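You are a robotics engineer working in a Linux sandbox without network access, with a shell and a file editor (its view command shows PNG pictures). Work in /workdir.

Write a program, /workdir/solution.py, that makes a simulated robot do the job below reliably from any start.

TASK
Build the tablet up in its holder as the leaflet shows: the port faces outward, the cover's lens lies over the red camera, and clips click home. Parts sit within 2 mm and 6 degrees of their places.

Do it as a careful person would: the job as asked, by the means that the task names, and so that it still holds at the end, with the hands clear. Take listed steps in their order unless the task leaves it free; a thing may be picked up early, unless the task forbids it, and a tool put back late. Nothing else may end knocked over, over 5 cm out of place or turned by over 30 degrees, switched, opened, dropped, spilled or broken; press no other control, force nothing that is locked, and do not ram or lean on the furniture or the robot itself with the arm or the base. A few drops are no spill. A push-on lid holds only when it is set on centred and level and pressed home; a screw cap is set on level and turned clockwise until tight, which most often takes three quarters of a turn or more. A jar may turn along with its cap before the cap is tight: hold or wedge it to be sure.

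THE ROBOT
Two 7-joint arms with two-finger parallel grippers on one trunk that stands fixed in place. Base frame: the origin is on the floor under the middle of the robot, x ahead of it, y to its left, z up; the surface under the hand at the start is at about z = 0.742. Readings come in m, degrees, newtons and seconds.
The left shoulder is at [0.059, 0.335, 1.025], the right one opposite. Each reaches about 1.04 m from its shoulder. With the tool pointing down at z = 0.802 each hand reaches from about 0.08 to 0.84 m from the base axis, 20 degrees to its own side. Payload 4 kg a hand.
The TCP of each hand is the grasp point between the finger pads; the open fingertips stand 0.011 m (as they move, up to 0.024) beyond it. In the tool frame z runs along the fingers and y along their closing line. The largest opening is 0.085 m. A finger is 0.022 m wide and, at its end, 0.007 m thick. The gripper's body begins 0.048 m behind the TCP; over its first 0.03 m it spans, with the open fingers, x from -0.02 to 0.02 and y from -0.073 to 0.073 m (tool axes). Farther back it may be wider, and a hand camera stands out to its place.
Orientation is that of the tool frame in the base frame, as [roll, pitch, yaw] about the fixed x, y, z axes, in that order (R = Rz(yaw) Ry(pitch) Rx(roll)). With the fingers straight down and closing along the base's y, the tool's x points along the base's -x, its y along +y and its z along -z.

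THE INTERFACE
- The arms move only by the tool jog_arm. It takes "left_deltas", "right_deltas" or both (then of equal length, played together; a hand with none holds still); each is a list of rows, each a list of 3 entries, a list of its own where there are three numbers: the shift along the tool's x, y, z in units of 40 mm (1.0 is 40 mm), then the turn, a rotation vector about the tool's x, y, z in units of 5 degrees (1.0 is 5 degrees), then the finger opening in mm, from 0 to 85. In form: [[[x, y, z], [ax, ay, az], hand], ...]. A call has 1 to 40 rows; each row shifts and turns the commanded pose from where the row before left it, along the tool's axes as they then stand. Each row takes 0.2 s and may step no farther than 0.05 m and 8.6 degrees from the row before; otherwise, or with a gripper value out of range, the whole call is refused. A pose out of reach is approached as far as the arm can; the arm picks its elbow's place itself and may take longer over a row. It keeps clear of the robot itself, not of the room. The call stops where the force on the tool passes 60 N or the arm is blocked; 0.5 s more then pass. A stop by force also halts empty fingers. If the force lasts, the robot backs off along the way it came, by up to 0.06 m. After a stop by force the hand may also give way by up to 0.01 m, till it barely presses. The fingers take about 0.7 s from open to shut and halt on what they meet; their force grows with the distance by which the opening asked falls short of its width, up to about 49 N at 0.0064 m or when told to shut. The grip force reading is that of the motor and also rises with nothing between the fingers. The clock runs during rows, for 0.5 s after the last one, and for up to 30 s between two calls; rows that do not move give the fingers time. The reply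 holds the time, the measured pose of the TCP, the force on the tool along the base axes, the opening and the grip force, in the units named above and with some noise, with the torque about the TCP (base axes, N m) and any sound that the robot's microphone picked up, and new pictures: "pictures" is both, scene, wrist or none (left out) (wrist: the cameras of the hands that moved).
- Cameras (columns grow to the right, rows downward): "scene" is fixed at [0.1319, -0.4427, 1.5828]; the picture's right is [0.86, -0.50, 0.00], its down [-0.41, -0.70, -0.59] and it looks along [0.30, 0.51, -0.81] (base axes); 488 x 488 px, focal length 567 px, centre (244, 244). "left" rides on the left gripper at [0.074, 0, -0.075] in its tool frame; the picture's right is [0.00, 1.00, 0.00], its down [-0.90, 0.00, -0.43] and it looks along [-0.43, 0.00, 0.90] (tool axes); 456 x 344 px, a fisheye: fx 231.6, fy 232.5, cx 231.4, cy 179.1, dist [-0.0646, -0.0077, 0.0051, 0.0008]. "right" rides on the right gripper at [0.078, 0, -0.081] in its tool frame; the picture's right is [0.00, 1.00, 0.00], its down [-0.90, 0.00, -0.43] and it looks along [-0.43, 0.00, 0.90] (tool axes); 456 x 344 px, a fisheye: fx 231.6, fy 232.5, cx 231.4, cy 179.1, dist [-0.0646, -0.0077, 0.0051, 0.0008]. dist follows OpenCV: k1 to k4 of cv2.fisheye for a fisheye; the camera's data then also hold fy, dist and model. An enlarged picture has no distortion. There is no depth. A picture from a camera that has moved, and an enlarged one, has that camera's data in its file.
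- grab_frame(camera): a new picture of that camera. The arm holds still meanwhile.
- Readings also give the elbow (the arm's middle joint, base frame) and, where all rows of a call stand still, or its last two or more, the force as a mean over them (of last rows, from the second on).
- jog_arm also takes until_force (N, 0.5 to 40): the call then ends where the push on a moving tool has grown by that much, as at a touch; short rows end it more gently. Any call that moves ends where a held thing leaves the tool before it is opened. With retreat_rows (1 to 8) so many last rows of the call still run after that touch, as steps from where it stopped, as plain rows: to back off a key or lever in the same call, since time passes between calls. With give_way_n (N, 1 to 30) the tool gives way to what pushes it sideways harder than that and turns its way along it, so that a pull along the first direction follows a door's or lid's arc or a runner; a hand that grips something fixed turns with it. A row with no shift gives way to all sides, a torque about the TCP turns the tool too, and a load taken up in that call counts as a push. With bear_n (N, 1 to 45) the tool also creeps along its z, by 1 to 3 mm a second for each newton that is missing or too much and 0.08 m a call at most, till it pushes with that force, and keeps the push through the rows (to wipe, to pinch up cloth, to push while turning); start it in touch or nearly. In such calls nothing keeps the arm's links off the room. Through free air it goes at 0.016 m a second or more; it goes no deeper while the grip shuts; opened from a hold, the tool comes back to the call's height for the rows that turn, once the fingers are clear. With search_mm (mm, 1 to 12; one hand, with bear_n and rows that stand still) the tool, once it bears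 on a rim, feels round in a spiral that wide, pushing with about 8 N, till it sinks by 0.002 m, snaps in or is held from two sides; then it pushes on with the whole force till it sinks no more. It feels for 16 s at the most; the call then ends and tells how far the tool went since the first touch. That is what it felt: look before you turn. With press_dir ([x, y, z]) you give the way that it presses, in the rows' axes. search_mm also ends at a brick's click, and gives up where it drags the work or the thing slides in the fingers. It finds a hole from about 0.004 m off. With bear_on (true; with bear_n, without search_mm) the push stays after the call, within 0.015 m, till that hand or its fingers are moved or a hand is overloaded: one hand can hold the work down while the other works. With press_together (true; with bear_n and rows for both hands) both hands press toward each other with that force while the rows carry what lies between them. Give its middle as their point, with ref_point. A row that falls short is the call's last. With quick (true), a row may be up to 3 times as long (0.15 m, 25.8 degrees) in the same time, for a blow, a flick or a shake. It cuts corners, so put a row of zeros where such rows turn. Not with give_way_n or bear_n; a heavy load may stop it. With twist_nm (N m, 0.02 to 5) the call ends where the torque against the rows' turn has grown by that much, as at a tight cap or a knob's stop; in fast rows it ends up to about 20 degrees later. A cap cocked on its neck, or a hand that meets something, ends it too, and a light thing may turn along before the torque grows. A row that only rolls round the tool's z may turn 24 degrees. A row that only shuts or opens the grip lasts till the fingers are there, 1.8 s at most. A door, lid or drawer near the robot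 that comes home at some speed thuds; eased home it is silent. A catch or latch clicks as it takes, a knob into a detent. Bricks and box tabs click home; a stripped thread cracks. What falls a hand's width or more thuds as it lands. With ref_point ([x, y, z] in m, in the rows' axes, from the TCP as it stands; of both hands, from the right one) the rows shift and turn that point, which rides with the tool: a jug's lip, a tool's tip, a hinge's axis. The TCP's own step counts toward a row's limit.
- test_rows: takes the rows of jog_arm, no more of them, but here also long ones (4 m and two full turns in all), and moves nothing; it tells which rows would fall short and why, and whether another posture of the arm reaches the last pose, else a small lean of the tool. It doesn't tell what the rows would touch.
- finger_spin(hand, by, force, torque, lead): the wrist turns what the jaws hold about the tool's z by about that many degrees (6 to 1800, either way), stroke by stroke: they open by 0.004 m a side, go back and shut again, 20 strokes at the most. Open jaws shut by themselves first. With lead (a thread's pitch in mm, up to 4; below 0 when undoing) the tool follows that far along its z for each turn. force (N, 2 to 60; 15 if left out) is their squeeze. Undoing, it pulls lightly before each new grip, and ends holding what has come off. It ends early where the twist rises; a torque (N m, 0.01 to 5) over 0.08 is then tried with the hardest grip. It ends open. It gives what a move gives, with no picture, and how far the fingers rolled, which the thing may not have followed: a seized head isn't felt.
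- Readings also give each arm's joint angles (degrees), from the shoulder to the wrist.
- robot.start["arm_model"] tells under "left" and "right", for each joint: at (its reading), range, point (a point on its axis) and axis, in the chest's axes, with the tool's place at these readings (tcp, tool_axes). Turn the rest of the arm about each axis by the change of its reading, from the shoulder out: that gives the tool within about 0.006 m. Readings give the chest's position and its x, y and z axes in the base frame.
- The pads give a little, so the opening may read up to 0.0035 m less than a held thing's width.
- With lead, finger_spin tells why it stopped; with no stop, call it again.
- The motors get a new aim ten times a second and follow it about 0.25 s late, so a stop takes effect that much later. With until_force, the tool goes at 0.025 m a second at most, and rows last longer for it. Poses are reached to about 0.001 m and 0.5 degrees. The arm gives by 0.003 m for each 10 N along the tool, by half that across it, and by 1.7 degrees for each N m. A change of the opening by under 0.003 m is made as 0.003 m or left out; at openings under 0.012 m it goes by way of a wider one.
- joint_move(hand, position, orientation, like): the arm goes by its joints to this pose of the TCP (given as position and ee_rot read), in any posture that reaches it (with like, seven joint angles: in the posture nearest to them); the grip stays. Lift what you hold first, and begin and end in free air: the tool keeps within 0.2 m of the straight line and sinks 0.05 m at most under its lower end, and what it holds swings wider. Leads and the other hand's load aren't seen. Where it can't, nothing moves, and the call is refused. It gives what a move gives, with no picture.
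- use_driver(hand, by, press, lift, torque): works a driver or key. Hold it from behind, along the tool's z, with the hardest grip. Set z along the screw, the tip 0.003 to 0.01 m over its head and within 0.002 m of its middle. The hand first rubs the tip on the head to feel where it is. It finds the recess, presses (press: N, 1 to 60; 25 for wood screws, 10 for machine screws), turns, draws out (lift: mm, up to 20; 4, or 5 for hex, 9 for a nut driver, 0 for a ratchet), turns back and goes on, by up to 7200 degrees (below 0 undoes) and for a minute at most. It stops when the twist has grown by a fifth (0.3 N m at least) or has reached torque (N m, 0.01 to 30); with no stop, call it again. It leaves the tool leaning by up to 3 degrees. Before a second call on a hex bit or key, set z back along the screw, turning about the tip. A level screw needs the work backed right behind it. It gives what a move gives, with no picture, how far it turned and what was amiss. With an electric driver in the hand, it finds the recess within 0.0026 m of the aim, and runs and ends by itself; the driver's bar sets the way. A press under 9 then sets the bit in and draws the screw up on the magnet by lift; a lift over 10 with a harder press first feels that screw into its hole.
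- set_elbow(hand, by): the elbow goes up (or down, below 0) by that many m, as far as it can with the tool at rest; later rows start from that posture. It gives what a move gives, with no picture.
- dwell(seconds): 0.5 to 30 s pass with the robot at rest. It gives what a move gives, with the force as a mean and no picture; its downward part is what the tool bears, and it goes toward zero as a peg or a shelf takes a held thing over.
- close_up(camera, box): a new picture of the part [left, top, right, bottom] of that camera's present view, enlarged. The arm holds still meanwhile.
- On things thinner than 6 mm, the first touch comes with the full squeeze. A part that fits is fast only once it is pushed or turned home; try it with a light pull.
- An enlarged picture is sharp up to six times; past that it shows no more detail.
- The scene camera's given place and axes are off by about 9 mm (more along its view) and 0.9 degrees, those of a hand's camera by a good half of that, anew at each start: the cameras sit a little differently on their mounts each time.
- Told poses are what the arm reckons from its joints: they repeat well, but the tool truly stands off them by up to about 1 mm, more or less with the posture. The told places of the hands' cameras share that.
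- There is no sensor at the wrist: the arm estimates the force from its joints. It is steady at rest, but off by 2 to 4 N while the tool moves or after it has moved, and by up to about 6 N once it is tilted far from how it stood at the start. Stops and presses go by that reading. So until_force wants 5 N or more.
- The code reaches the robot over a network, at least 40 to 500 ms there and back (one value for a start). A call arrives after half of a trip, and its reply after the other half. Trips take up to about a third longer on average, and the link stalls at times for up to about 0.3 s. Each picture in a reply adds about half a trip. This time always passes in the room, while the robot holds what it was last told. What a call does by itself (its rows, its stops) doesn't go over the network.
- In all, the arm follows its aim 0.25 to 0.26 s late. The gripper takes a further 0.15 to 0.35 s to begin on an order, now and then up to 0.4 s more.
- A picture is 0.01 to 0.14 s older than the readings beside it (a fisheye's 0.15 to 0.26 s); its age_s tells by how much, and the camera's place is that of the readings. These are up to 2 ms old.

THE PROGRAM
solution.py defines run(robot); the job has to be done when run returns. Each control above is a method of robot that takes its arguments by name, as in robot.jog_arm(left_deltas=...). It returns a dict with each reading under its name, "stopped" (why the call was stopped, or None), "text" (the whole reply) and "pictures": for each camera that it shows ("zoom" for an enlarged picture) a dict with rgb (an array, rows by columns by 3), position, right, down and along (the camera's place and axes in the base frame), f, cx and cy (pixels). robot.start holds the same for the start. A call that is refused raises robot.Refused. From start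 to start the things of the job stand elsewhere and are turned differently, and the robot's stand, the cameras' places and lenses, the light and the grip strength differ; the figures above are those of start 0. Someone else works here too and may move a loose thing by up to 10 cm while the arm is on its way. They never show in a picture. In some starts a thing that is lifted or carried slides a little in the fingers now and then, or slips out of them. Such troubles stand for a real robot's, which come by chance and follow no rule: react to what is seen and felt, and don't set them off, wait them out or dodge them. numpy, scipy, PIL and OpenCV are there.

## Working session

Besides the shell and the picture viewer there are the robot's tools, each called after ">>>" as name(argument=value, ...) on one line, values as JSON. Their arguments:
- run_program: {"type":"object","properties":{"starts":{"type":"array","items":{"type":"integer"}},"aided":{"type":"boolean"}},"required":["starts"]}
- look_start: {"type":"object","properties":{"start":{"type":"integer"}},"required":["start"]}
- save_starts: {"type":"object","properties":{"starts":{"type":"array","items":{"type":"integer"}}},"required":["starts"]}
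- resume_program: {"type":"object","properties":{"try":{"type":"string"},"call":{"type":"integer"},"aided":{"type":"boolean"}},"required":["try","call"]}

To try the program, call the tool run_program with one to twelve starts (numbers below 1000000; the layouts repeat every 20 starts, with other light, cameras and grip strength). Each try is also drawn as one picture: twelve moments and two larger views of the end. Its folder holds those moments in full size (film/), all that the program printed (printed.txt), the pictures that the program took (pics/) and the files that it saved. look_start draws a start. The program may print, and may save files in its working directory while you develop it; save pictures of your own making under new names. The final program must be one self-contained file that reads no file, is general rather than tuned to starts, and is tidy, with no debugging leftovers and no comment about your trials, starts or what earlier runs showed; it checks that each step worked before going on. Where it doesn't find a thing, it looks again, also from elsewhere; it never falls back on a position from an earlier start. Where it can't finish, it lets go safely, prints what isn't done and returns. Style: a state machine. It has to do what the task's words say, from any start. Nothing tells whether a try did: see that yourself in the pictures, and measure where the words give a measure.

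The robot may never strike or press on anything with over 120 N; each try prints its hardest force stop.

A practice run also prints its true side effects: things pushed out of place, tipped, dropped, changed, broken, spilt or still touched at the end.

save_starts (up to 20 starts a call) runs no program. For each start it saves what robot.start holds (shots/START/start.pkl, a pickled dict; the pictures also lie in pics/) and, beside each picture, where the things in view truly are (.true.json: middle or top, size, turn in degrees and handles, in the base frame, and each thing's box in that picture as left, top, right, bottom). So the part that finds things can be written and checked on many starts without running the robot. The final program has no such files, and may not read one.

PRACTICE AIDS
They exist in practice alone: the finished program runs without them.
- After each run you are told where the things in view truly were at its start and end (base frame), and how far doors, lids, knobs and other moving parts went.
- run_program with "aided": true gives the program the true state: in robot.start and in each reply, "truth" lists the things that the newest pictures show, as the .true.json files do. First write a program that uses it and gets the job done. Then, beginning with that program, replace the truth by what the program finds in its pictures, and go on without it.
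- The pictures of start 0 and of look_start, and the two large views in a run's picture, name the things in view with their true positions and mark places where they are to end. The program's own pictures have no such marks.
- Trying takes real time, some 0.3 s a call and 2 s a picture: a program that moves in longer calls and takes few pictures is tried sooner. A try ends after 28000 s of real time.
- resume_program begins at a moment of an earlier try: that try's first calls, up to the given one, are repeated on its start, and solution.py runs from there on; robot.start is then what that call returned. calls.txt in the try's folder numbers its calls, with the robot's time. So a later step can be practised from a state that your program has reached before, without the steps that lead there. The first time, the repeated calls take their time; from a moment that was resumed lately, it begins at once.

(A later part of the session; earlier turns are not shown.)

```bash
cd /workdir && ls -la . src w && cat w/mk.sh && cat src/a_geometry.py src/b_models.py
```

```text
.:
total 80
drwxr-xr-x  8 agent agent  4096 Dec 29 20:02 .
drwxr-xr-x 22 root  root   4096 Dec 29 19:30 ..
drwxr-xr-x  2 agent agent  4096 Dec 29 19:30 pics
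drwxr-xr-x 15 agent agent  4096 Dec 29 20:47 runs
drwxr-xr-x 22 agent agent  4096 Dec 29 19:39 shots
-rw-r--r--  1 agent agent 45474 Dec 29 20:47 solution.py
drwxr-xr-x  2 agent agent  4096 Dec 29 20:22 src
drwxr-xr-x  3 agent agent  4096 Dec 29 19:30 start0
drwxr-xr-x  2 agent agent  4096 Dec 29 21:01 w

src:
total 48
drwxr-xr-x 2 agent agent  4096 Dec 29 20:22 .
drwxr-xr-x 8 agent agent  4096 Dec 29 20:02 ..
-rw-r--r-- 1 agent agent  7112 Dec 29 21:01 a_geometry.py
-rw-r--r-- 1 agent agent  7638 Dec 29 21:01 b_models.py
-rw-r--r-- 1 agent agent 11359 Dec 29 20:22 c_vision.py
-rw-r--r-- 1 agent agent  6860 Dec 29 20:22 d_arm.py
-rw-r--r-- 1 agent agent  3379 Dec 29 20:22 e_setup.py

w:
total 24412
drwxr-xr-x 2 agent agent    4096 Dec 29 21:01 .
drwxr-xr-x 8 agent agent    4096 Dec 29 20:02 ..
-rw-r--r-- 1 agent agent 2068817 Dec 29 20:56 a.png
-rw-r--r-- 1 agent agent 1934598 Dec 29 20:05 b.png
-rw-r--r-- 1 agent agent    3419 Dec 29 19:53 base.py
-rw-r--r-- 1 agent agent 4015349 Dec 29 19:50 c.png
-rw-r--r-- 1 agent agent     440 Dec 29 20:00 cal0.pkl
-rw-r--r-- 1 agent agent     323 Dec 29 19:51 cal0.py
-rw-r--r-- 1 agent agent     440 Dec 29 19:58 cal0r.pkl
-rw-r--r-- 1 agent agent    2853 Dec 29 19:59 cal1.py
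-rw-r--r-- 1 agent agent     440 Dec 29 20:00 cal18.pkl
-rw-r--r-- 1 agent agent    3151 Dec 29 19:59 cal2.py
-rw-r--r-- 1 agent agent    3170 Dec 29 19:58 cal3.py
-rw-r--r-- 1 agent agent    1234 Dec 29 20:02 cal4.py
-rw-r--r-- 1 agent agent    1432 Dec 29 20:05 cals.pkl
-rw-r--r-- 1 agent agent    1678 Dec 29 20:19 col.py
-rw-r--r-- 1 agent agent    3639 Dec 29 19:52 dev.py
-rw-r--r-- 1 agent agent    1690 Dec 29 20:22 devtools.py
-rw-r--r-- 1 agent agent    1700 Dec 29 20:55 dims.py
-rw-r--r-- 1 agent agent    2621 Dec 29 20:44 e3.py
-rw-r--r-- 1 agent agent    2598 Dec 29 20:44 e4.py
-rw-r--r-- 1 agent agent    1045 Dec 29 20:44 emb.py
-rw-r--r-- 1 agent agent    4064 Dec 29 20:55 lib.py
-rw-r--r-- 1 agent agent 3268490 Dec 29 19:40 m0.png
-rw-r--r-- 1 agent agent 3341913 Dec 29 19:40 m12.png
-rw-r--r-- 1 agent agent 3411974 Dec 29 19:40 m16.png
-rw-r--r-- 1 agent agent 3333085 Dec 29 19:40 m4.png
-rw-r--r-- 1 agent agent 3425103 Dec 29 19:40 m8.png
-rwxr-xr-x 1 agent agent     178 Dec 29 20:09 mk.sh
-rw-r--r-- 1 agent agent     822 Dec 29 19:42 mont.py
-rw-r--r-- 1 agent agent     440 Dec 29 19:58 o1.py
-rw-r--r-- 1 agent agent     720 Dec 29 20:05 o2.py
-rw-r--r-- 1 agent agent     302 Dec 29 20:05 o3.py
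-rw-r--r-- 1 agent agent     467 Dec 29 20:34 sh.py
-rw-r--r-- 1 agent agent    1098 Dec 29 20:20 sv.py
-rw-r--r-- 1 agent agent     370 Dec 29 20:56 t1.py
-rw-r--r-- 1 agent agent    1737 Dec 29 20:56 t2.py
-rw-r--r-- 1 agent agent     953 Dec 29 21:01 t3.py
-rw-r--r-- 1 agent agent   27237 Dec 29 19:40 truth.txt
-rw-r--r-- 1 agent agent     928 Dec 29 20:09 x1.py
-rw-r--r-- 1 agent agent    6485 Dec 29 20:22 x2.py
-rw-r--r-- 1 agent agent     839 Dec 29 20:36 x3.py
-rw-r--r-- 1 agent agent    1703 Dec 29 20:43 x4.py
-rw-r--r-- 1 agent agent    6090 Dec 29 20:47 x5.py
#!/bin/bash
cd /workdir; cat src/[a-z]_*.py $@ > solution.py; python3 -m pyflakes solution.py 2>/dev/null; python3 -c "import ast;ast.parse(open('/workdir/solution.py').read())"
import itertools
from dataclasses import dataclass

import cv2
import numpy as np
from scipy.optimize import least_squares
from scipy.spatial.transform import Rotation


# ----------------------------------------------------------------- geometry

def frame(rotation=np.eye(3), position=(0, 0, 0)):
    out = np.eye(4)
    out[:3, :3] = rotation
    out[:3, 3] = position
    return out


def pose(x=0.0, y=0.0, z=0.0, yaw=0.0):
    c, s = np.cos(np.radians(yaw)), np.sin(np.radians(yaw))
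    return np.array([[c, -s, 0, x], [s, c, 0, y], [0, 0, 1, z], [0, 0, 0, 1.0]])


def twist(six):
    """The frame for a shift (mm) and a rotation vector (degrees)."""
    return frame(cv2.Rodrigues(np.radians(np.asarray(six[3:], float)))[0], six[:3])


def untwist(t):
    return np.r_[t[:3, 3], Rotation.from_matrix(t[:3, :3]).as_rotvec(degrees=True)]


def inverse(t):
    return frame(t[:3, :3].T, -t[:3, :3].T @ t[:3, 3])


def apply(t, points):
    return np.asarray(points) @ t[:3, :3].T + t[:3, 3]


def lifted(t, by):
    return pose(z=by) @ t


def yaw_of(t):
    return np.degrees(np.arctan2(t[1, 0], t[0, 0]))


def tilt_of(t):
    return np.degrees(np.arccos(np.clip(t[2, 2], -1, 1)))


def levelled(t):
    return pose(*t[:3, 3], yaw_of(t))


def wrap(angle, period=360.0):
    return (angle + period / 2) % period - period / 2


def apart(a, b):
    """The level distance between two frames."""
    return float(np.linalg.norm(a[:2, 3] - b[:2, 3]))


def lattice(xs, ys, z=0.0):
    x, y = np.meshgrid(xs, ys)
    return np.stack([x, y, np.full_like(x, z, dtype=float)], -1)


class Solid:
    """An upright prism with rounded corners; with no height it is a print on what lies below."""

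    def __init__(self, colour, x, y, w, h, bottom, top=None, radius=0.0, trust=1.0):
        self.colour, self.trust = colour, trust
        self.bottom = bottom
        self.top = bottom + 0.02 if top is None else top
        self.middle, self.half = np.array([x, y], float), np.array([w, h]) / 2
        self.radius = radius
        angles = np.radians(np.arange(0, 360, 15 if radius else 90))
        self.normals = np.c_[np.cos(angles), np.sin(angles)]
        self.offsets = self.normals @ self.middle + abs(self.normals) @ (self.half - radius) + radius

    def outline(self, step):
        """Points along the outline, sharp corners left out, and their outward normals."""
        core = self.half - self.radius
        points, normals = [], []
        for quarter in range(4):
            axis = quarter % 2
            out = np.eye(2)[axis] * (1 if quarter < 2 else -1)
            along = np.array([-out[1], out[0]])
            reach = core[1 - axis] - max(0.0, 0.7 - self.radius)
            count = int(2 * reach / step + 0.5)
            for k in range(count):
                points.append(out * self.half[axis] + along * reach * ((2 * k + 1) / count - 1))
                normals.append(out)
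            count = int(np.pi / 2 * self.radius / step + 0.5) if self.radius > 1.4 else 0
            for k in range(count):
                angle = np.pi / 2 * (k + 0.5) / count
                normals.append(out * np.cos(angle) + along * np.sin(angle))
                points.append(core * (out + along) + self.radius * normals[-1])
        return np.reshape(points, (-1, 2)) + self.middle, np.reshape(normals, (-1, 2))

    def entry(self, origins, rays):
        """How far each downward ray goes till it enters (inf if never), and if by the top."""
        upper = (self.top - origins[:, 2]) / rays[:, 2]
        lower = (self.bottom - origins[:, 2]) / rays[:, 2]
        a = origins[:, :2] + upper[:, None] * rays[:, :2]
        b = origins[:, :2] + lower[:, None] * rays[:, :2]
        near = np.flatnonzero(((np.minimum(a, b) <= self.middle + self.half)
                               & (np.maximum(a, b) >= self.middle - self.half)).all(1))
        distance, by_top = np.full(len(rays), np.inf), np.zeros(len(rays), bool)
        if len(near):
            out_a = a[near] @ self.normals.T - self.offsets
            out_b = b[near] @ self.normals.T - self.offsets
            cut = out_a / np.where(out_a == out_b, 1e-9, out_a - out_b)
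            enter = np.where(out_a > 0, np.where(out_b > 0, 2.0, cut), 0.0).max(1)
            leave = np.where((out_a <= 0) & (out_b > 0), cut, 1.0).min(1)
            depth = upper[near] + enter * (lower[near] - upper[near])
            distance[near] = np.where(enter <= leave, depth, np.inf)
            by_top[near] = enter == 0
        return distance, by_top


class Model:
    """A thing made of solids. Its origin lies under its middle; `period` is its symmetry."""

    def __init__(self, solids, period=360, face=None, step=0.8):
        self.solids, self.period = solids, period
        self.size = 2 * np.max([abs(s.middle) + s.half for s in solids], 0)
        self.height = max(s.top for s in solids)
        self.face = self.height if face is None else face
        self.radius = np.linalg.norm(self.size) / 2
        self.box = Solid('', 0, 0, *self.size, min(s.bottom for s in solids), self.height)
        points, normals, owners, trust = [], [], [], []
        for k, s in enumerate(solids):
            if not s.trust:
                continue
            xy, out = s.outline(step)
            for z, weight in [(s.top, 1.0), (s.bottom, 0.5)][:2 if s.top - s.bottom > 0.3 else 1]:
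                points += [(*p, z) for p in xy]
                normals += [(*n, 0.0) for n in out]
                owners += [k] * len(xy)
                trust += [weight * s.trust] * len(xy)
        self.points, self.normals = np.reshape(points, (-1, 3)), np.reshape(normals, (-1, 3))
        self.owners, self.trust = np.array(owners), np.array(trust)


def cast(scene, origins, rays):
    """Follows rays into a list of (model, frame).

    Gives the first solid on each ray, counted through the whole list (-1 for none),
    the distance to it, and whether it is met on its top.
    """
    origins = np.broadcast_to(origins, rays.shape)
    index, nearest = np.full(len(rays), -1), np.full(len(rays), np.inf)
    on_top, count = np.zeros(len(rays), bool), 0
    for model, at in scene:
        local_origins, local_rays = apply(inverse(at), origins), rays @ at[:3, :3]
        local_rays[:, 2] = np.minimum(local_rays[:, 2], -1e-3)
        near = np.flatnonzero(model.box.entry(local_origins, local_rays)[0] < np.inf)
        local_origins, local_rays = local_origins[near], local_rays[near]
        for number, solid in enumerate(model.solids if len(near) else (), count):
            distance, by_top = solid.entry(local_origins, local_rays)
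            closer = distance < nearest[near]
            hit = near[closer]
            index[hit], nearest[hit], on_top[hit] = number, distance[closer], by_top[closer]
        count += len(model.solids)
    return index, nearest, on_top


def highest(scene, points):
    """The height of the scene over each of the points (-inf where there is nothing)."""
    origins = np.c_[points[:, :2], np.full(len(points), 2000.0)]
    return 2000.0 - cast(scene, origins, np.tile([0.0, 0.0, -1.0], (len(points), 1)))[1]


# ------------------------------------------------------------------- the kit

COLOURS = {
    'black': (52, 51, 51), 'floor': (135, 135, 135), 'cream': (170, 165, 155),
    'white': (192, 187, 177), 'steel': (158, 155, 152), 'gold': (180, 145, 76),
    'red': (154, 55, 51), 'purple': (89, 61, 116), 'blue': (47, 76, 133),
    'navy': (10, 14, 33), 'teal': (48, 130, 127), 'yellow': (196, 165, 51),
    'orange': (198, 112, 48), 'amber': (160, 108, 48), 'green': (52, 92, 60),
    'pale green': (107, 132, 112), 'finger': (30, 30, 30),
}
METALS = ('steel', 'gold')


def fence(colour, x, y, w, h, bottom, top, wall):
    """Four bars round an opening of w by h."""
    dx, dy = (w + wall) / 2, (h + wall) / 2
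    return ([Solid(colour, x + s * dx, y, wall, h + 2 * wall, bottom, top, trust=0.5) for s in (-1, 1)]
            + [Solid(colour, x, y + s * dy, w + 2 * wall, wall, bottom, top, trust=0.5) for s in (-1, 1)])


def tablet_model():
    """The frame in its holder; the origin is on the frame's floor, the main board's side is +y."""
    pockets = [('black', -81, -30, 22, 36, 4.6), ('black', 81, -30, 22, 36, 4.6), ('red', -78, 42, 15, 15, 4.9),
               ('white', -83, 10, 12, 28, 2.9), ('purple', 64.5, 45, 11, 11, 4.8), ('blue', 85, 33, 18, 24, 4.9),
               ('gold', 81, 5, 13, 13, 4)]
    solids = [Solid('cream', 0, 0, 223.5, 143.5, -12, -3, 5, trust=0.2),
              Solid('floor', 0, 0, 200, 120, -3, 0, trust=0),
              Solid('pale green', 0, 39, 108, 30, 0, radius=1.5)]
    solids += fence('black', 0, 0, 195.6, 115.6, -2.9, 2.4, 4.7)
    for colour, x, y, w, h, inset in pockets:
        solids.append(Solid(colour, x, y, w - inset, h - inset, 0, radius=4.4 if colour == 'gold' else 0.8))
        solids += fence('black', x, y, w + 0.5, h + 0.5, 0, 1.4, 2.1)
    for sx, sy in itertools.product((-1, 1), repeat=2):
        for x in (-33, 33):
            solids.append(Solid('black', x + sx * 25.35, -18 + sy * 33.3, 2.2, 12, 0, 1.4, trust=0.5))
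            solids.append(Solid('black', x + sx * 20.3, -18 + sy * 38.3, 12, 2.2, 0, 1.4, trust=0.5))
        solids.append(Solid('black', sx * 98.5, sy * 54, 2.5, 5, 0, 6.5, trust=0))
        solids.append(Solid('black', sx * 94, sy * 58.5, 5, 2.5, 0, 6.5, trust=0))
        solids.append(Solid('cream', sx * 106.5, sy * 53.5, 6, 31, -3, 1, trust=0))
        solids.append(Solid('cream', sx * 90, sy * 66.5, 26, 6, -3, 1, trust=0))
    solids += [Solid('gold', x, 47, 3, 3, 0, 6, 1.5, trust=0) for x in (-50, 50)]
    return Model(solids, face=0.5, step=1.5)


def camera_model(colour, side, height, lens, glass):
    return Model([Solid(colour, 0, 0, side, side, 0, height - 2.1, 1.5),
                  Solid('black', 0, 0, lens, lens, height - 1.6, height - 0.6, lens / 2),
                  Solid('navy', 0, 0, glass, glass, height - 0.1, radius=glass / 2, trust=0.2)], 90, step=0.5)


def module_model(colour, top):
    return Model([Solid(colour, 0, 0, 18.1, 13.1, 0, 4.1, 1), Solid(top, 0, 0, 10, 6, 4.6)], 180, step=0.6)


def board_model():
    solids = [Solid('green', 0, 0, 110, 30, 0, 1.7, 1.5), Solid('black', 0, 3, 26, 13, 2, 3.7, trust=0.3)]
    for side, colour in ((-1, 'yellow'), (1, 'teal')):
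        solids += fence(colour, side * 31, 5.5, 19, 14, 2, 3.4, 1.2)
        solids.append(Solid('gold', side * 33, -11, 12, 4, 2.1, trust=0.5))
    return Model(solids, face=2, step=1.0)


def cover_model():
    solids = [Solid('orange', 0, 0, 204.8, 124.6, 0, 7.8, 7), Solid('black', 0, 0, 120, 28, 9, 20.5, 9, trust=0.5),
              Solid('black', -78, 42, 22, 22, 9, 9.6, 4)]
    for side in (-1, 1):
        solids += [Solid('black', side * 35, y, 10, 2.4, 9, 13.7, trust=0.5) for y in (-36.3, -47.7)]
        solids.append(Solid('black', side * 56.5, -42, 2.2, 9, 9, 13, trust=0.3))
    return Model(solids, face=10, step=1.5)


def pen_model():
    """Flat slices through the pen's axis and along its crest."""
    solids = [Solid('steel', 0, 0, 93.6, 7.4, 3.8, trust=0.15), Solid('steel', 0, 0, 93.6, 3.5, 7)]
    for side in (-1, 1):
        solids += [Solid('black', side * x, 0, 2.6, w, 3.8) for x, w in ((48.1, 6.2), (50.7, 5.3), (53.3, 4.3))]
        solids.append(Solid('black', side * 48.3, 0, 3, 3.5, 6.9))
    return Model(solids, 180, face=5, step=0.6)


TABLET, BOARD, COVER, PEN = tablet_model(), board_model(), cover_model(), pen_model()
SPEAKER = Model([Solid('black', 0, 0, 22, 36, 0, 6.4, 3), Solid('steel', 0, 0, 14, 22, 6.9, radius=3.3),
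                 Solid('black', 0, 0, 9, 17, 6.95, radius=3)], 180)
ANTENNA = Model([Solid('white', 0, 0, 12.2, 28.2, 0, 5.4, 2)]
                + [Solid('gold', 0, y, 7, 1.6, 5.9, trust=0.5) for y in (-9, -3, 3, 9)], 180, step=0.6)
MOTOR = Model([Solid('gold', 0, 0, 12.7, 12.7, 0, 5.5, 6.35), Solid('steel', 0, 0, 7.2, 7.2, 6, radius=3.6)],
              15, step=0.5)
PORT = Model([Solid('blue', 0, 0, 18, 24, 0, 1.5, 1), Solid('blue', -6, 0, 5, 22.6, 1.5, 5.8),
              Solid('steel', 4.1, 0, 9.6, 9, 1.5, 4.5, trust=0.6)], face=3, step=0.6)
LARGE_CAMERA, SMALL_CAMERA = camera_model('red', 15, 8, 11.4, 7.4), camera_model('purple', 11, 7, 8.4, 5.4)
MODEM, READER = module_model('teal', 'black'), module_model('yellow', 'steel')
SHIELD = Model([Solid('steel', 0, 0, 29.8, 16.9, 0, 4, 1)], 180)
BATTERY = Model([Solid('black', 0, -4, 48, 66, 0, 5.2, 2), Solid('amber', 0, 33.1, 48, 8.2, 0, 1.7),
                 Solid('gold', 0, 33, 12, 4, 2.1, trust=0.3), Solid('white', 0, -29.3, 44, 9, 5.9)], step=1.2)
BRIDGE = Model([Solid('orange', 0, 0, 14.1, 17.1, 0, 3.4, 1)]
               + [Solid('steel', 0, y, 10, 4.5, 4) for y in (-5, 5)], 180, step=0.6)


@dataclass(eq=False)
class Part:
    """A step of the leaflet: what goes where, and how it is handled."""

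    name: str
    model: Model
    place: tuple              # x, y and z of its underside in the tablet
    widths: tuple             # across x and across y; None where it is not gripped that way
    rim: float                # height of the gripped faces
    top: float                # height at which it is pressed
    host: Model = TABLET      # what it is lined up with
    clip: bool = False
    drop: float = 0.8         # how far it may fall into its place
    lowest: float = -1.2      # the fingertips stay above this height on it

    @property
    def slot(self):
        return pose(*self.place)


PARTS = [
    Part('left speaker', SPEAKER, (-81, -30, 0), (22, 36), 7, 7),
    Part('right speaker', SPEAKER, (81, -30, 0), (22, 36), 7, 7),
    Part('large camera', LARGE_CAMERA, (-78, 42, 0), (15, 15), 6.4, 8),
    Part('antenna', ANTENNA, (-83, 10, 0), (12, 28), 6, 6),
    Part('small camera', SMALL_CAMERA, (64.5, 45, 0), (11, 11), 5.4, 7),
    Part('port board', PORT, (85, 33, 0), (None, 23), 6, 6, lowest=2.2),
    Part('vibration motor', MOTOR, (81, 5, 0), (12.6, 12.6), 6, 6),
    Part('main board', BOARD, (0, 39, 0), (None, 30), 2, 4, drop=4.5),
    Part('modem', MODEM, (31, 44.5, 2), (18, 13), 4.5, 4.8, BOARD, clip=True),
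    Part('card reader', READER, (-31, 44.5, 2), (18, 13), 4.5, 4.8, BOARD, clip=True),
    Part('shield can', SHIELD, (0, 42, 2), (30, 17), 4.5, 4.6, BOARD, clip=True),
    Part('left battery', BATTERY, (-33, -18, 0), (48, None), 6, 6),
    Part('right battery', BATTERY, (33, -18, 0), (48, None), 6, 6),
    Part('left bridge', BRIDGE, (-33, 21.5, 2.4), (14, 17), 4, 4.3, BOARD, clip=True),
    Part('right bridge', BRIDGE, (33, 21.5, 2.4), (14, 17), 4, 4.3, BOARD, clip=True),
    Part('cover', COVER, (0, 0, 3), (None, 28), 22, 22, clip=True, lowest=11.5),
    Part('pen', PEN, (0, -42, 12.2), (None, 7.6), 4.6, 7.6, COVER, clip=True),
]
```

```bash
cd /workdir && cat src/c_vision.py
```

```text
# -------------------------------------------------------------------- vision

class Picture:
    """A picture with its camera's frame (x right, y down, z along), colours evened out by `gain`."""

    def __init__(self, data, mount=np.eye(4), gain=1.0):
        self.data, self.gain = data, gain
        axes = Rotation.from_matrix(np.c_[data['right'], data['down'], data['along']]).as_matrix()
        self.told = frame(axes, 1000 * np.asarray(data['position']))
        self.camera = self.told @ mount
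        self.image = cv2.GaussianBlur(np.float32(data['rgb'] * gain), (0, 0), 0.8)
        self.blockers = []

    @property
    def eye(self):
        return self.camera[:3, 3]

    def project(self, points, camera=None):
        camera, d = self.camera if camera is None else camera, self.data
        q = (points - camera[:3, 3]) @ camera[:3, :3]
        if d.get('model') == 'fisheye':
            r = np.hypot(q[..., 0], q[..., 1])
            angle = np.arctan2(r, q[..., 2])
            scale = angle * np.polyval([*d['dist'][::-1], 1], angle ** 2) / np.maximum(r, 1e-9)
        else:
            scale = 1 / np.maximum(q[..., 2], 1e-3)
        focal = np.array([d['f'], d.get('fy', d['f'])])
        return q[..., :2] * scale[..., None] * focal + (d['cx'], d['cy'])

    def scale(self, point):
        """Pixels for each millimetre at that point."""
        return self.data['f'] / max((point - self.eye) @ self.camera[:3, 2], 1.0)

    def inside(self, pixels, margin=2):
        rows, columns = self.image.shape[:2]
        return ((pixels > margin) & (pixels < (columns - margin, rows - margin))).all(-1)

    def sample(self, pixels):
        at = np.float32(pixels - 0.5)
        return cv2.remap(self.image, at[..., 0], at[..., 1], cv2.INTER_LINEAR,
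                         borderMode=cv2.BORDER_REPLICATE)


def likeness(image, name):
    """From 0 to 1, how well each pixel fits a colour, allowing for shade and shine."""
    colour = np.float32(COLOURS[name])
    total, wanted = image.sum(-1, keepdims=True) + 45, colour.sum() + 45
    hue = (((image + 15) / total - (colour + 15) / wanted) ** 2).sum(-1) / 0.085 ** 2
    light = (np.log(total[..., 0] / wanted) / (0.9 if name in METALS else 0.55)) ** 2
    return np.float32(1 / (1 + (hue + light) ** 2))


def edge_field(image, floor):
    """The edges' direction as a doubled-angle vector whose length saturates at 1."""
    root = np.sqrt(image + 4)
    gx, gy = (cv2.Sobel(root, cv2.CV_32F, *axis, scale=0.125) for axis in ((1, 0), (0, 1)))
    xx, yy, xy = (cv2.GaussianBlur(p.sum(-1), (0, 0), 0.6) for p in (gx * gx, gy * gy, gx * gy))
    return np.dstack([xx - yy, 2 * xy]) / (xx + yy + floor ** 2)[..., None]


class Plan:
    """Part of a picture, redrawn as the plane z = 0 of `base` looks from above."""

    def __init__(self, picture, base, half, density):
        self.picture, self.base, self.density = picture, base, density
        self.counts = np.ceil(np.broadcast_to(half, 2) * density).astype(int)
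        grid = lattice(*(np.arange(-n, n + 1) / density for n in self.counts))
        pixels = picture.project(apply(base, grid))
        self.seen = picture.inside(pixels)
        shrink = picture.scale(base[:3, 3]) / density
        source = picture.image
        if shrink > 1.5:
            source = cv2.GaussianBlur(source, (0, 0), 0.45 * shrink)
        at = np.float32(pixels - 0.5)
        self.image = cv2.remap(source, at[..., 0], at[..., 1], cv2.INTER_LINEAR,
                               borderMode=cv2.BORDER_REPLICATE)
        self.edges = np.float32(edge_field(self.image, 0.3) * self.seen[..., None])
        self.colours = {}

    def colour(self, name):
        if name not in self.colours:
            self.colours[name] = likeness(self.image, name) * self.seen
        return self.colours[name]

    def match(self, model, yaw, ray):
        """How well the model, turned by yaw and seen along the ray, fits at each pixel."""
        turn = pose(z=-model.face, yaw=yaw)
        counts = np.ceil((abs(turn[:2, :2]) @ model.size / 2 + 2) * self.density + 2).astype(int)
        grid = lattice(*(np.arange(-n, n + 1) / self.density for n in counts))
        rays = np.tile(ray, (grid.size // 3, 1))
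        index, _, on_top = cast([(model, turn)], grid.reshape(-1, 3) - 100 * rays, rays)
        index, on_top = index.reshape(grid.shape[:2]), on_top.reshape(grid.shape[:2])
        names = np.array([s.colour for s in model.solids] + [''])[index]
        shades = np.float32([COLOURS[s.colour] for s in model.solids] + [(0, 255, 255)])[index]
        edges = np.float32(edge_field(cv2.GaussianBlur(shades, (0, 0), 0.6), 1.0))
        edges /= np.linalg.norm(edges, axis=2).sum()

        def spread(image, kernel):
            border = counts[1], counts[1], counts[0], counts[0]
            return cv2.matchTemplate(cv2.copyMakeBorder(image, *border, cv2.BORDER_CONSTANT),
                                     kernel, cv2.TM_CCORR)

        colours, weights = 0.0, 0.0
        for name in sorted(set(names[on_top]) - {''}):
            patch = np.float32((names == name) & on_top)
            weight = np.sqrt(patch.sum())
            colours = colours + weight * np.log(spread(self.colour(name), patch / patch.sum()).clip(0) + 0.03)
            weights += weight
        return spread(self.edges, edges).clip(0) * np.exp(colours / weights)

    def search(self, model, yaws, count=1):
        """The best places of the model in this plane, as (score, frame), the best first."""
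        ray = (self.base[:3, 3] - self.picture.eye) @ self.base[:3, :3]
        best, best_yaw = np.zeros(self.seen.shape, np.float32), np.zeros(self.seen.shape)
        for yaw in yaws:
            score = self.match(model, yaw, ray / np.linalg.norm(ray))
            best_yaw[score > best] = yaw
            best = np.maximum(best, score)
        found = []
        for _ in range(count):
            row, column = np.unravel_index(best.argmax(), best.shape)
            x, y = (np.array([column, row]) - self.counts) / self.density
            found.append((float(best[row, column]), self.base @ pose(x, y, -model.face, best_yaw[row, column])))
            cv2.circle(best, (int(column), int(row)), int(0.6 * model.size.min() * self.density), 0, -1)
        return found


class Edges:
    """Those edges of a model that a picture should show, and where they are found in it."""

    def __init__(self, picture, model, at, others=()):
        self.picture = picture
        scene = [(model, at), *others, *picture.blockers]
        names = np.array([s.colour for m, _ in scene for s in m.solids] + [''])
        shades = np.float32([COLOURS.get(name, (0, 0, 0)) for name in names])
        shown = np.flatnonzero(picture.inside(picture.project(apply(at, model.points)), 6))
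        points, normals = model.points[shown], model.normals[shown]
        inner, _, inner_top = cast(scene, picture.eye, apply(at, points - 0.3 * normals) - picture.eye)
        outer, _, outer_top = cast(scene, picture.eye, apply(at, points + 0.3 * normals) - picture.eye)
        keep = (inner == model.owners[shown]) & (names[inner] != names[outer]) & (names[outer] != 'finger')
        self.points, self.normals, self.trust = points[keep], normals[keep], model.trust[shown][keep]
        self.within = (shades[inner] * np.where(inner_top, 1, 0.6)[:, None])[keep]
        self.beyond = (shades[outer] * np.where(outer_top, 1, 0.6)[:, None])[keep]
        self.open = (outer < 0)[keep]
        self.signed = (~np.isin(names[inner], METALS) & (inner_top | (names[inner] == 'black')))[keep]
        self.scale = picture.scale(at[:3, 3])

    def find(self, at, reach):
        """Looks for each edge across its line, up to `reach` mm from where `at` puts it."""
        if not len(self.points):
            self.pixels, self.across, self.weight = np.zeros((0, 2)), np.zeros((0, 2)), np.zeros(0)
            return
        project = self.picture.project
        pixels = project(apply(at, self.points))
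        along = project(apply(at, self.points + 0.1 * np.cross((0, 0, 1), self.normals))) - pixels
        outward = project(apply(at, self.points + 0.1 * self.normals)) - pixels
        across = along[:, ::-1] * (1, -1) / np.linalg.norm(along, axis=1, keepdims=True)
        across *= np.sign((across * outward).sum(1, keepdims=True))
        span = max(1.5, reach * self.scale)
        steps = np.arange(-np.ceil(2 * span) - 3, np.ceil(2 * span) + 4) / 2
        profile = self.picture.sample(pixels[:, None] + across[:, None] * steps[:, None])
        change, steps = profile[:, :-4] - profile[:, 4:], steps[2:-2]
        wanted = self.within - np.where(self.open[:, None], profile[:, -1], self.beyond)
        wanted /= np.linalg.norm(wanted, axis=1, keepdims=True) + 1e-6
        strength = np.where(self.signed[:, None], (change * wanted[:, None]).sum(2),
                            np.linalg.norm(change, axis=2))
        peak = (strength[:, 1:-1] >= strength[:, :-2]) & (strength[:, 1:-1] > strength[:, 2:])
        merit = np.where(peak, strength[:, 1:-1] * (1 - 0.4 * (steps[1:-1] / span) ** 2), 0)
        k, rows = merit.argmax(1) + 1, np.arange(len(pixels))
        before, top, after = (strength[rows, k + shift] for shift in (-1, 0, 1))
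        offset = steps[k] + np.clip(0.25 * (before - after) / np.minimum(before - 2 * top + after, -1e-6), -0.3, 0.3)
        self.pixels, self.across = pixels + across * offset[:, None], across
        self.weight = self.trust * np.clip((merit.max(1) - 3) / 8, 0, 1)

    def errors(self, at, camera=None):
        """How far the found edges lie from the model's, in mm."""
        pixels = self.picture.project(apply(at, self.points), camera)
        return ((pixels - self.pixels) * self.across).sum(1) / self.scale

    def residuals(self, at, reach, camera=None):
        """The errors, robustly squashed and so weighed that a picture counts as a few readings."""
        errors, knee = self.errors(at, camera), max(0.3 * reach, 0.35 / self.scale)
        squashed = np.sign(errors) * knee * np.sqrt(np.log1p((errors / knee) ** 2))
        return squashed * np.sqrt(self.weight * 16 / max(self.trust.sum(), 30)) / 0.08

    def support(self, at):
        """The share of the edges that are found where the model has them."""
        close = abs(self.errors(at)) < max(0.3, 0.7 / self.scale)
        return float((self.trust * close * (self.weight > 0.2 * self.trust)).sum() / max(self.trust.sum(), 1e-6))


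def fit(pictures, model, start, sigma, others=(), prior=None, reaches=(1.6, 1.0, 0.6, 0.5)):
    """Moves a model till its edges lie on those in the pictures.

    `sigma` tells how far it may lie from `prior` along and about its own axes.
    Gives the frame and the share of its edges that are confirmed.
    """
    prior, at = start if prior is None else prior, start
    for number, reach in enumerate(reaches):
        if number in (0, len(reaches) - 2):
            views = [Edges(p, model, at, others) for p in pictures]
        for view in views:
            view.find(at, reach)

        def residuals(six):
            trial = prior @ twist(six)
            return np.concatenate([v.residuals(trial, reach) for v in views] + [six / np.asarray(sigma)])

        at = prior @ twist(least_squares(residuals, untwist(inverse(prior) @ at), max_nfev=12).x)
    return at, min(view.support(at) for view in views)
```

```bash
cd /workdir && cat src/d_arm.py src/e_setup.py
```

```text
# ---------------------------------------------------------------------- arms

FLIP = np.diag([-1.0, 1.0, -1.0, 1.0])


class Setback(Exception):
    """A step did not go as planned."""


def tip_depth(opening):
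    """How far the fingertips stand below the TCP at this opening."""
    return np.sqrt(57.5 ** 2 - (opening / 2 - 5.6) ** 2) - 33.35


def fingers(opening):
    low = -tip_depth(opening)
    return Model([Solid('finger', 0, side * (opening + thick) / 2, 23, thick + 0.4, low + rise, 50, trust=0)
                  for side in (-1, 1) for thick, rise in ((7.5, 0), (16, 16))])


def pads(narrow, wide, margin=0.8):
    """Points of the hand's frame that the fingertips sweep between two openings."""
    xs = np.linspace(-11 - margin, 11 + margin, 20)
    ys = np.linspace(narrow / 2 + 0.3, wide / 2 + 7 + margin, 10)
    return lattice(xs, np.r_[ys, -ys]).reshape(-1, 3)


def headroom(scene, at, points):
    """How far the scene rises above these points of a frame, at the most."""
    points = apply(at, points)
    return (highest(scene, points) - points[:, 2]).max()


class Arm:
    """One arm. Its hand frame lies in the TCP with z up the wrist and the camera on the -x side."""

    def __init__(self, robot, side):
        self.robot, self.side = robot, side
        self.sign = 1 if side == 'left' else -1
        self.shoulder = np.array([59.0, 335.0 * self.sign, 1025.0])
        self.read(robot.start)
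        self.opening = 85.0
        self.wide = Picture(robot.start['pictures'][side])
        self.camera = inverse(self.at) @ self.wide.told
        self.mount, self.gain, self.tablet = np.eye(4), 1.0, None

    def read(self, reply):
        turn = Rotation.from_euler('xyz', reply[self.side + '_ee_rot'], degrees=True).as_matrix()
        self.at = frame(turn, 1000 * np.asarray(reply[self.side + '_position'])) @ FLIP
        self.width = 1000 * reply[self.side + '_gripper_width']
        self.force = np.asarray(reply[self.side + '_wrist_force'])
        self.reply = reply

    def wind(self, at):
        """How far the wrist is wound from its stop with the hand there, in degrees."""
        x, y = at[:2, 3] - self.shoulder[:2]
        return (self.sign * (yaw_of(at) - np.degrees(np.arctan2(y, x))) + 25) % 360 - 25

    def reaches(self, at):
        wrist = apply(at, (0, 0, 310)) - self.shoulder
        across = self.sign * at[1, 3] + 0.9 * (at[0, 3] - 250) + 20
        return 270 < np.linalg.norm(wrist) < 724 and across > 0 and 3 < self.wind(at) < 310

    def nearest(self, at):
        """That pose, drawn towards the middle of the arm's range till it is reached."""
        way = np.array([420.0, 250.0 * self.sign]) - at[:2, 3]
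        tries = (pose(*(way * share)) @ at for share in np.linspace(0, 1, 41))
        return next((p for p in tries if self.reaches(p)), None)

    def route(self, start, goal, step):
        """Poses from one to the other, turning the way round that the wrist allows."""
        bearings = [np.degrees(np.arctan2(*(p[1::-1, 3] - self.shoulder[1::-1]))) for p in (start, goal)]
        turn = self.sign * (self.wind(goal) - self.wind(start)) + wrap(bearings[1] - bearings[0])
        leans = [untwist(inverse(levelled(p)) @ p) for p in (start, goal)]
        shift = goal[:3, 3] - start[:3, 3]
        angle = np.hypot(turn, np.linalg.norm(leans[1] - leans[0]))
        count = int(max(np.linalg.norm(shift) / step, angle / 8)) + 1
        return [pose(*(start[:3, 3] + k * shift), yaw_of(start) + k * turn) @ twist(leans[0] + k * (leans[1] - leans[0]))
                for k in np.arange(1, count + 1) / count]

    def move(self, *goals, opening=None, step=40.0, rest=0, **options):
        """Goes through the goals and rests for so many rows; gives the reason of a stop, or None."""
        self.opening = self.opening if opening is None else float(np.clip(opening, 0, 85))
        poses = [self.at]
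        for goal in goals:
            poses += self.route(poses[-1], goal, step)
        poses += poses[-1:] * rest
        steps = [untwist(FLIP @ inverse(a) @ b @ FLIP) for a, b in zip(poses, poses[1:])]
        rows = [[(s[:3] / 40).tolist(), (s[3:] / 5).tolist(), self.opening] for s in steps]
        for first in range(0, len(rows), 40):
            self.read(self.robot.jog_arm(**{self.side + '_deltas': rows[first:first + 40]}, **options))
            if self.reply['stopped']:
                break
        return self.reply['stopped']

    def travel(self, goal, height, opening=None):
        """Rises to that height, goes over the goal and down to it."""
        def raised(at):
            return lifted(at, max(0.0, height - at[2, 3]))

        legs = [raised(self.at), raised(goal)] if apart(self.at, goal) > 25 else []
        stopped = self.move(*legs, goal, opening=opening, rest=3)
        if not stopped and self.miss(goal) > 2:
            stopped = self.move(goal, rest=3)
        if stopped or self.miss(goal) > 4:
            raise Setback(f'the {self.side} arm did not get there ({stopped or "out of reach"})')

    def miss(self, goal):
        error = untwist(inverse(goal) @ self.at)
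        return np.linalg.norm(error * (1, 1, 1, 0.5, 0.5, 0.5))

    def look(self, point, half):
        """An enlarged picture that shows `half` mm to each side of the point."""
        camera = self.at @ self.camera @ self.mount
        rows, columns = self.wide.image.shape[:2]
        reach = int(np.clip(half * self.wide.data['f'] / np.linalg.norm(point - camera[:3, 3]), 36, rows / 2))
        u, v = np.clip(self.wide.project(point, camera), reach, (columns - reach, rows - reach)).astype(int).tolist()
        reply = self.robot.close_up(camera=self.side, box=[u - reach, v - reach, u + reach, v + reach])
        picture = Picture(reply['pictures']['zoom'], self.mount, self.gain)
        picture.hand = picture.told @ inverse(self.camera)
        picture.blockers = [(fingers(self.width), picture.hand)]
        picture.width = self.width
        return picture

    def viewpoint(self, point, distance, yaw, slant=0.0, lean=0.0, aside=0.0):
        """The hand's pose from which its camera sees the point at a slant from the vertical."""
        hand = pose(yaw=yaw) @ twist((0, 0, 0, 0, lean, 0))
        eye = point + apply(pose(yaw=yaw), (-distance * np.sin(np.radians(slant)), aside,
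                                            distance * np.cos(np.radians(slant))))
        return pose(*(eye - apply(hand, (self.camera @ self.mount)[:3, 3]))) @ hand

    def touch(self, goal, force=6):
        """Creeps towards the goal till something is met; tells whether something was."""
        return self.move(goal, step=1.0, until_force=force) is not None

    def park(self):
        home = pose(350, 500 * self.sign, 1050, 50 * self.sign)
        if self.miss(home) > 10:
            self.move(lifted(self.at, max(0.0, 900 - self.at[2, 3])), home)


# --------------------------------------------------------------- calibration

TABLE_Z = 742.0
FLOOR_RISE = 11.8
CRUISE = 850.0
CALIBRATION_VIEWS = [(240, 0, 12, 0, 0), (200, 0, 10, 0, 60), (200, 0, 10, 0, -60), (240, 0, 32, -20, 0),
                     (210, 90, 8, 0, 0), (170, 180, 10, 0, 0), (300, 180, 8, 0, 0)]


def spot_tablet(arm):
    """The tablet's rough frame, from high views."""
    for x, y in ((540, 0), (540, 150), (540, -150), (380, 0)):
        middle = pose(x, y, TABLE_Z + FLOOR_RISE)
        arm.travel(arm.nearest(arm.viewpoint(middle[:3, 3], 380, 0, 12)), CRUISE, opening=85)
        picture = arm.look(middle[:3, 3], 230)
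        _, rough = Plan(picture, middle, 250, 0.35).search(TABLET, range(0, 360, 4))[0]
        at, support = settle_on_tablet(picture, rough, range(-30, 31, 6), (-3, -1.5, 0, 1.5, 3))
        if support > 0.45:
            return pose(*at[:2, 3], middle[2, 3], yaw_of(at))
    raise Setback('the tablet was not found')


def settle_on_tablet(picture, guess, depths, yaws):
    """Where the tablet seems to be in a picture whose camera is only roughly known."""
    ray = (guess[:3, 3] - picture.eye) / (guess[2, 3] - picture.eye[2])
    found = [Plan(picture, pose(*(ray * depth)) @ guess, (135, 95), 0.6).search(TABLET, yaws)[0] for depth in depths]
    return fit([picture], TABLET, max(found, key=lambda f: f[0])[1], (5, 5, 5, 1, 1, 2),
               reaches=(2.4, 1.6, 1.0, 0.6, 0.5))


def calibrate(arm, guess):
    """Finds how the camera sits on the hand, and where this arm reckons the tablet to be."""
    views, unknowns, arm.tablet = [], np.zeros(10), guess

    def solve(height, doubt):
        def residuals(x):
            tablet = guess @ pose(*x[6:])
            seen = [v.residuals(tablet, reach, v.picture.told @ twist(x[:6])) for v in views]
            return np.concatenate([*seen, x[:6] / (8, 8, 15, 1, 1, 1), [(tablet[2, 3] - height) / doubt]])

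        for reach in (30, 3, 0.6):
            unknowns[:] = least_squares(residuals, unknowns).x
        arm.mount, arm.tablet = twist(unknowns[:6]), guess @ pose(*unknowns[6:])

    for distance, yaw, slant, lean, aside in CALIBRATION_VIEWS:
        middle = arm.tablet[:3, 3]
        arm.travel(arm.nearest(arm.viewpoint(middle, distance, yaw * arm.sign, slant, lean, aside)), CRUISE, opening=85)
        picture = arm.look(middle, 120)
        depths = (-5, 0, 5) if views else range(-30, 31, 6)
        at, support = settle_on_tablet(picture, arm.tablet, depths, (-1.5, 0, 1.5))
        if support > 0.5:
            views.append(Edges(picture, TABLET, at))
            views[-1].find(at, 0.6)
            solve(guess[2, 3], 3)
            floor = picture.sample(picture.project(apply(at, lattice(np.arange(-50, 51, 5), np.arange(-45, 15, 5)))))
            arm.gain = arm.gain * (np.array(COLOURS['floor']) / np.median(floor, (0, 1))) ** (1 / len(views))
    if len(views) < 4:
        raise Setback(f'the {arm.side} camera could not be calibrated')
    bay = min((arm.tablet @ pose(x, -25) for x in (-33, 33)), key=lambda p: -arm.sign * p[1, 3])
    above = pose(*bay[:2, 3], bay[2, 3] + tip_depth(0) + 5)
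    arm.travel(above, CRUISE, opening=0)
    if not arm.touch(lifted(above, -12)):
        raise Setback('the floor of the frame was not felt')
    height = arm.at[2, 3] - tip_depth(0)
    solve(height, 0.05)
    arm.move(lifted(arm.at, 60))
```

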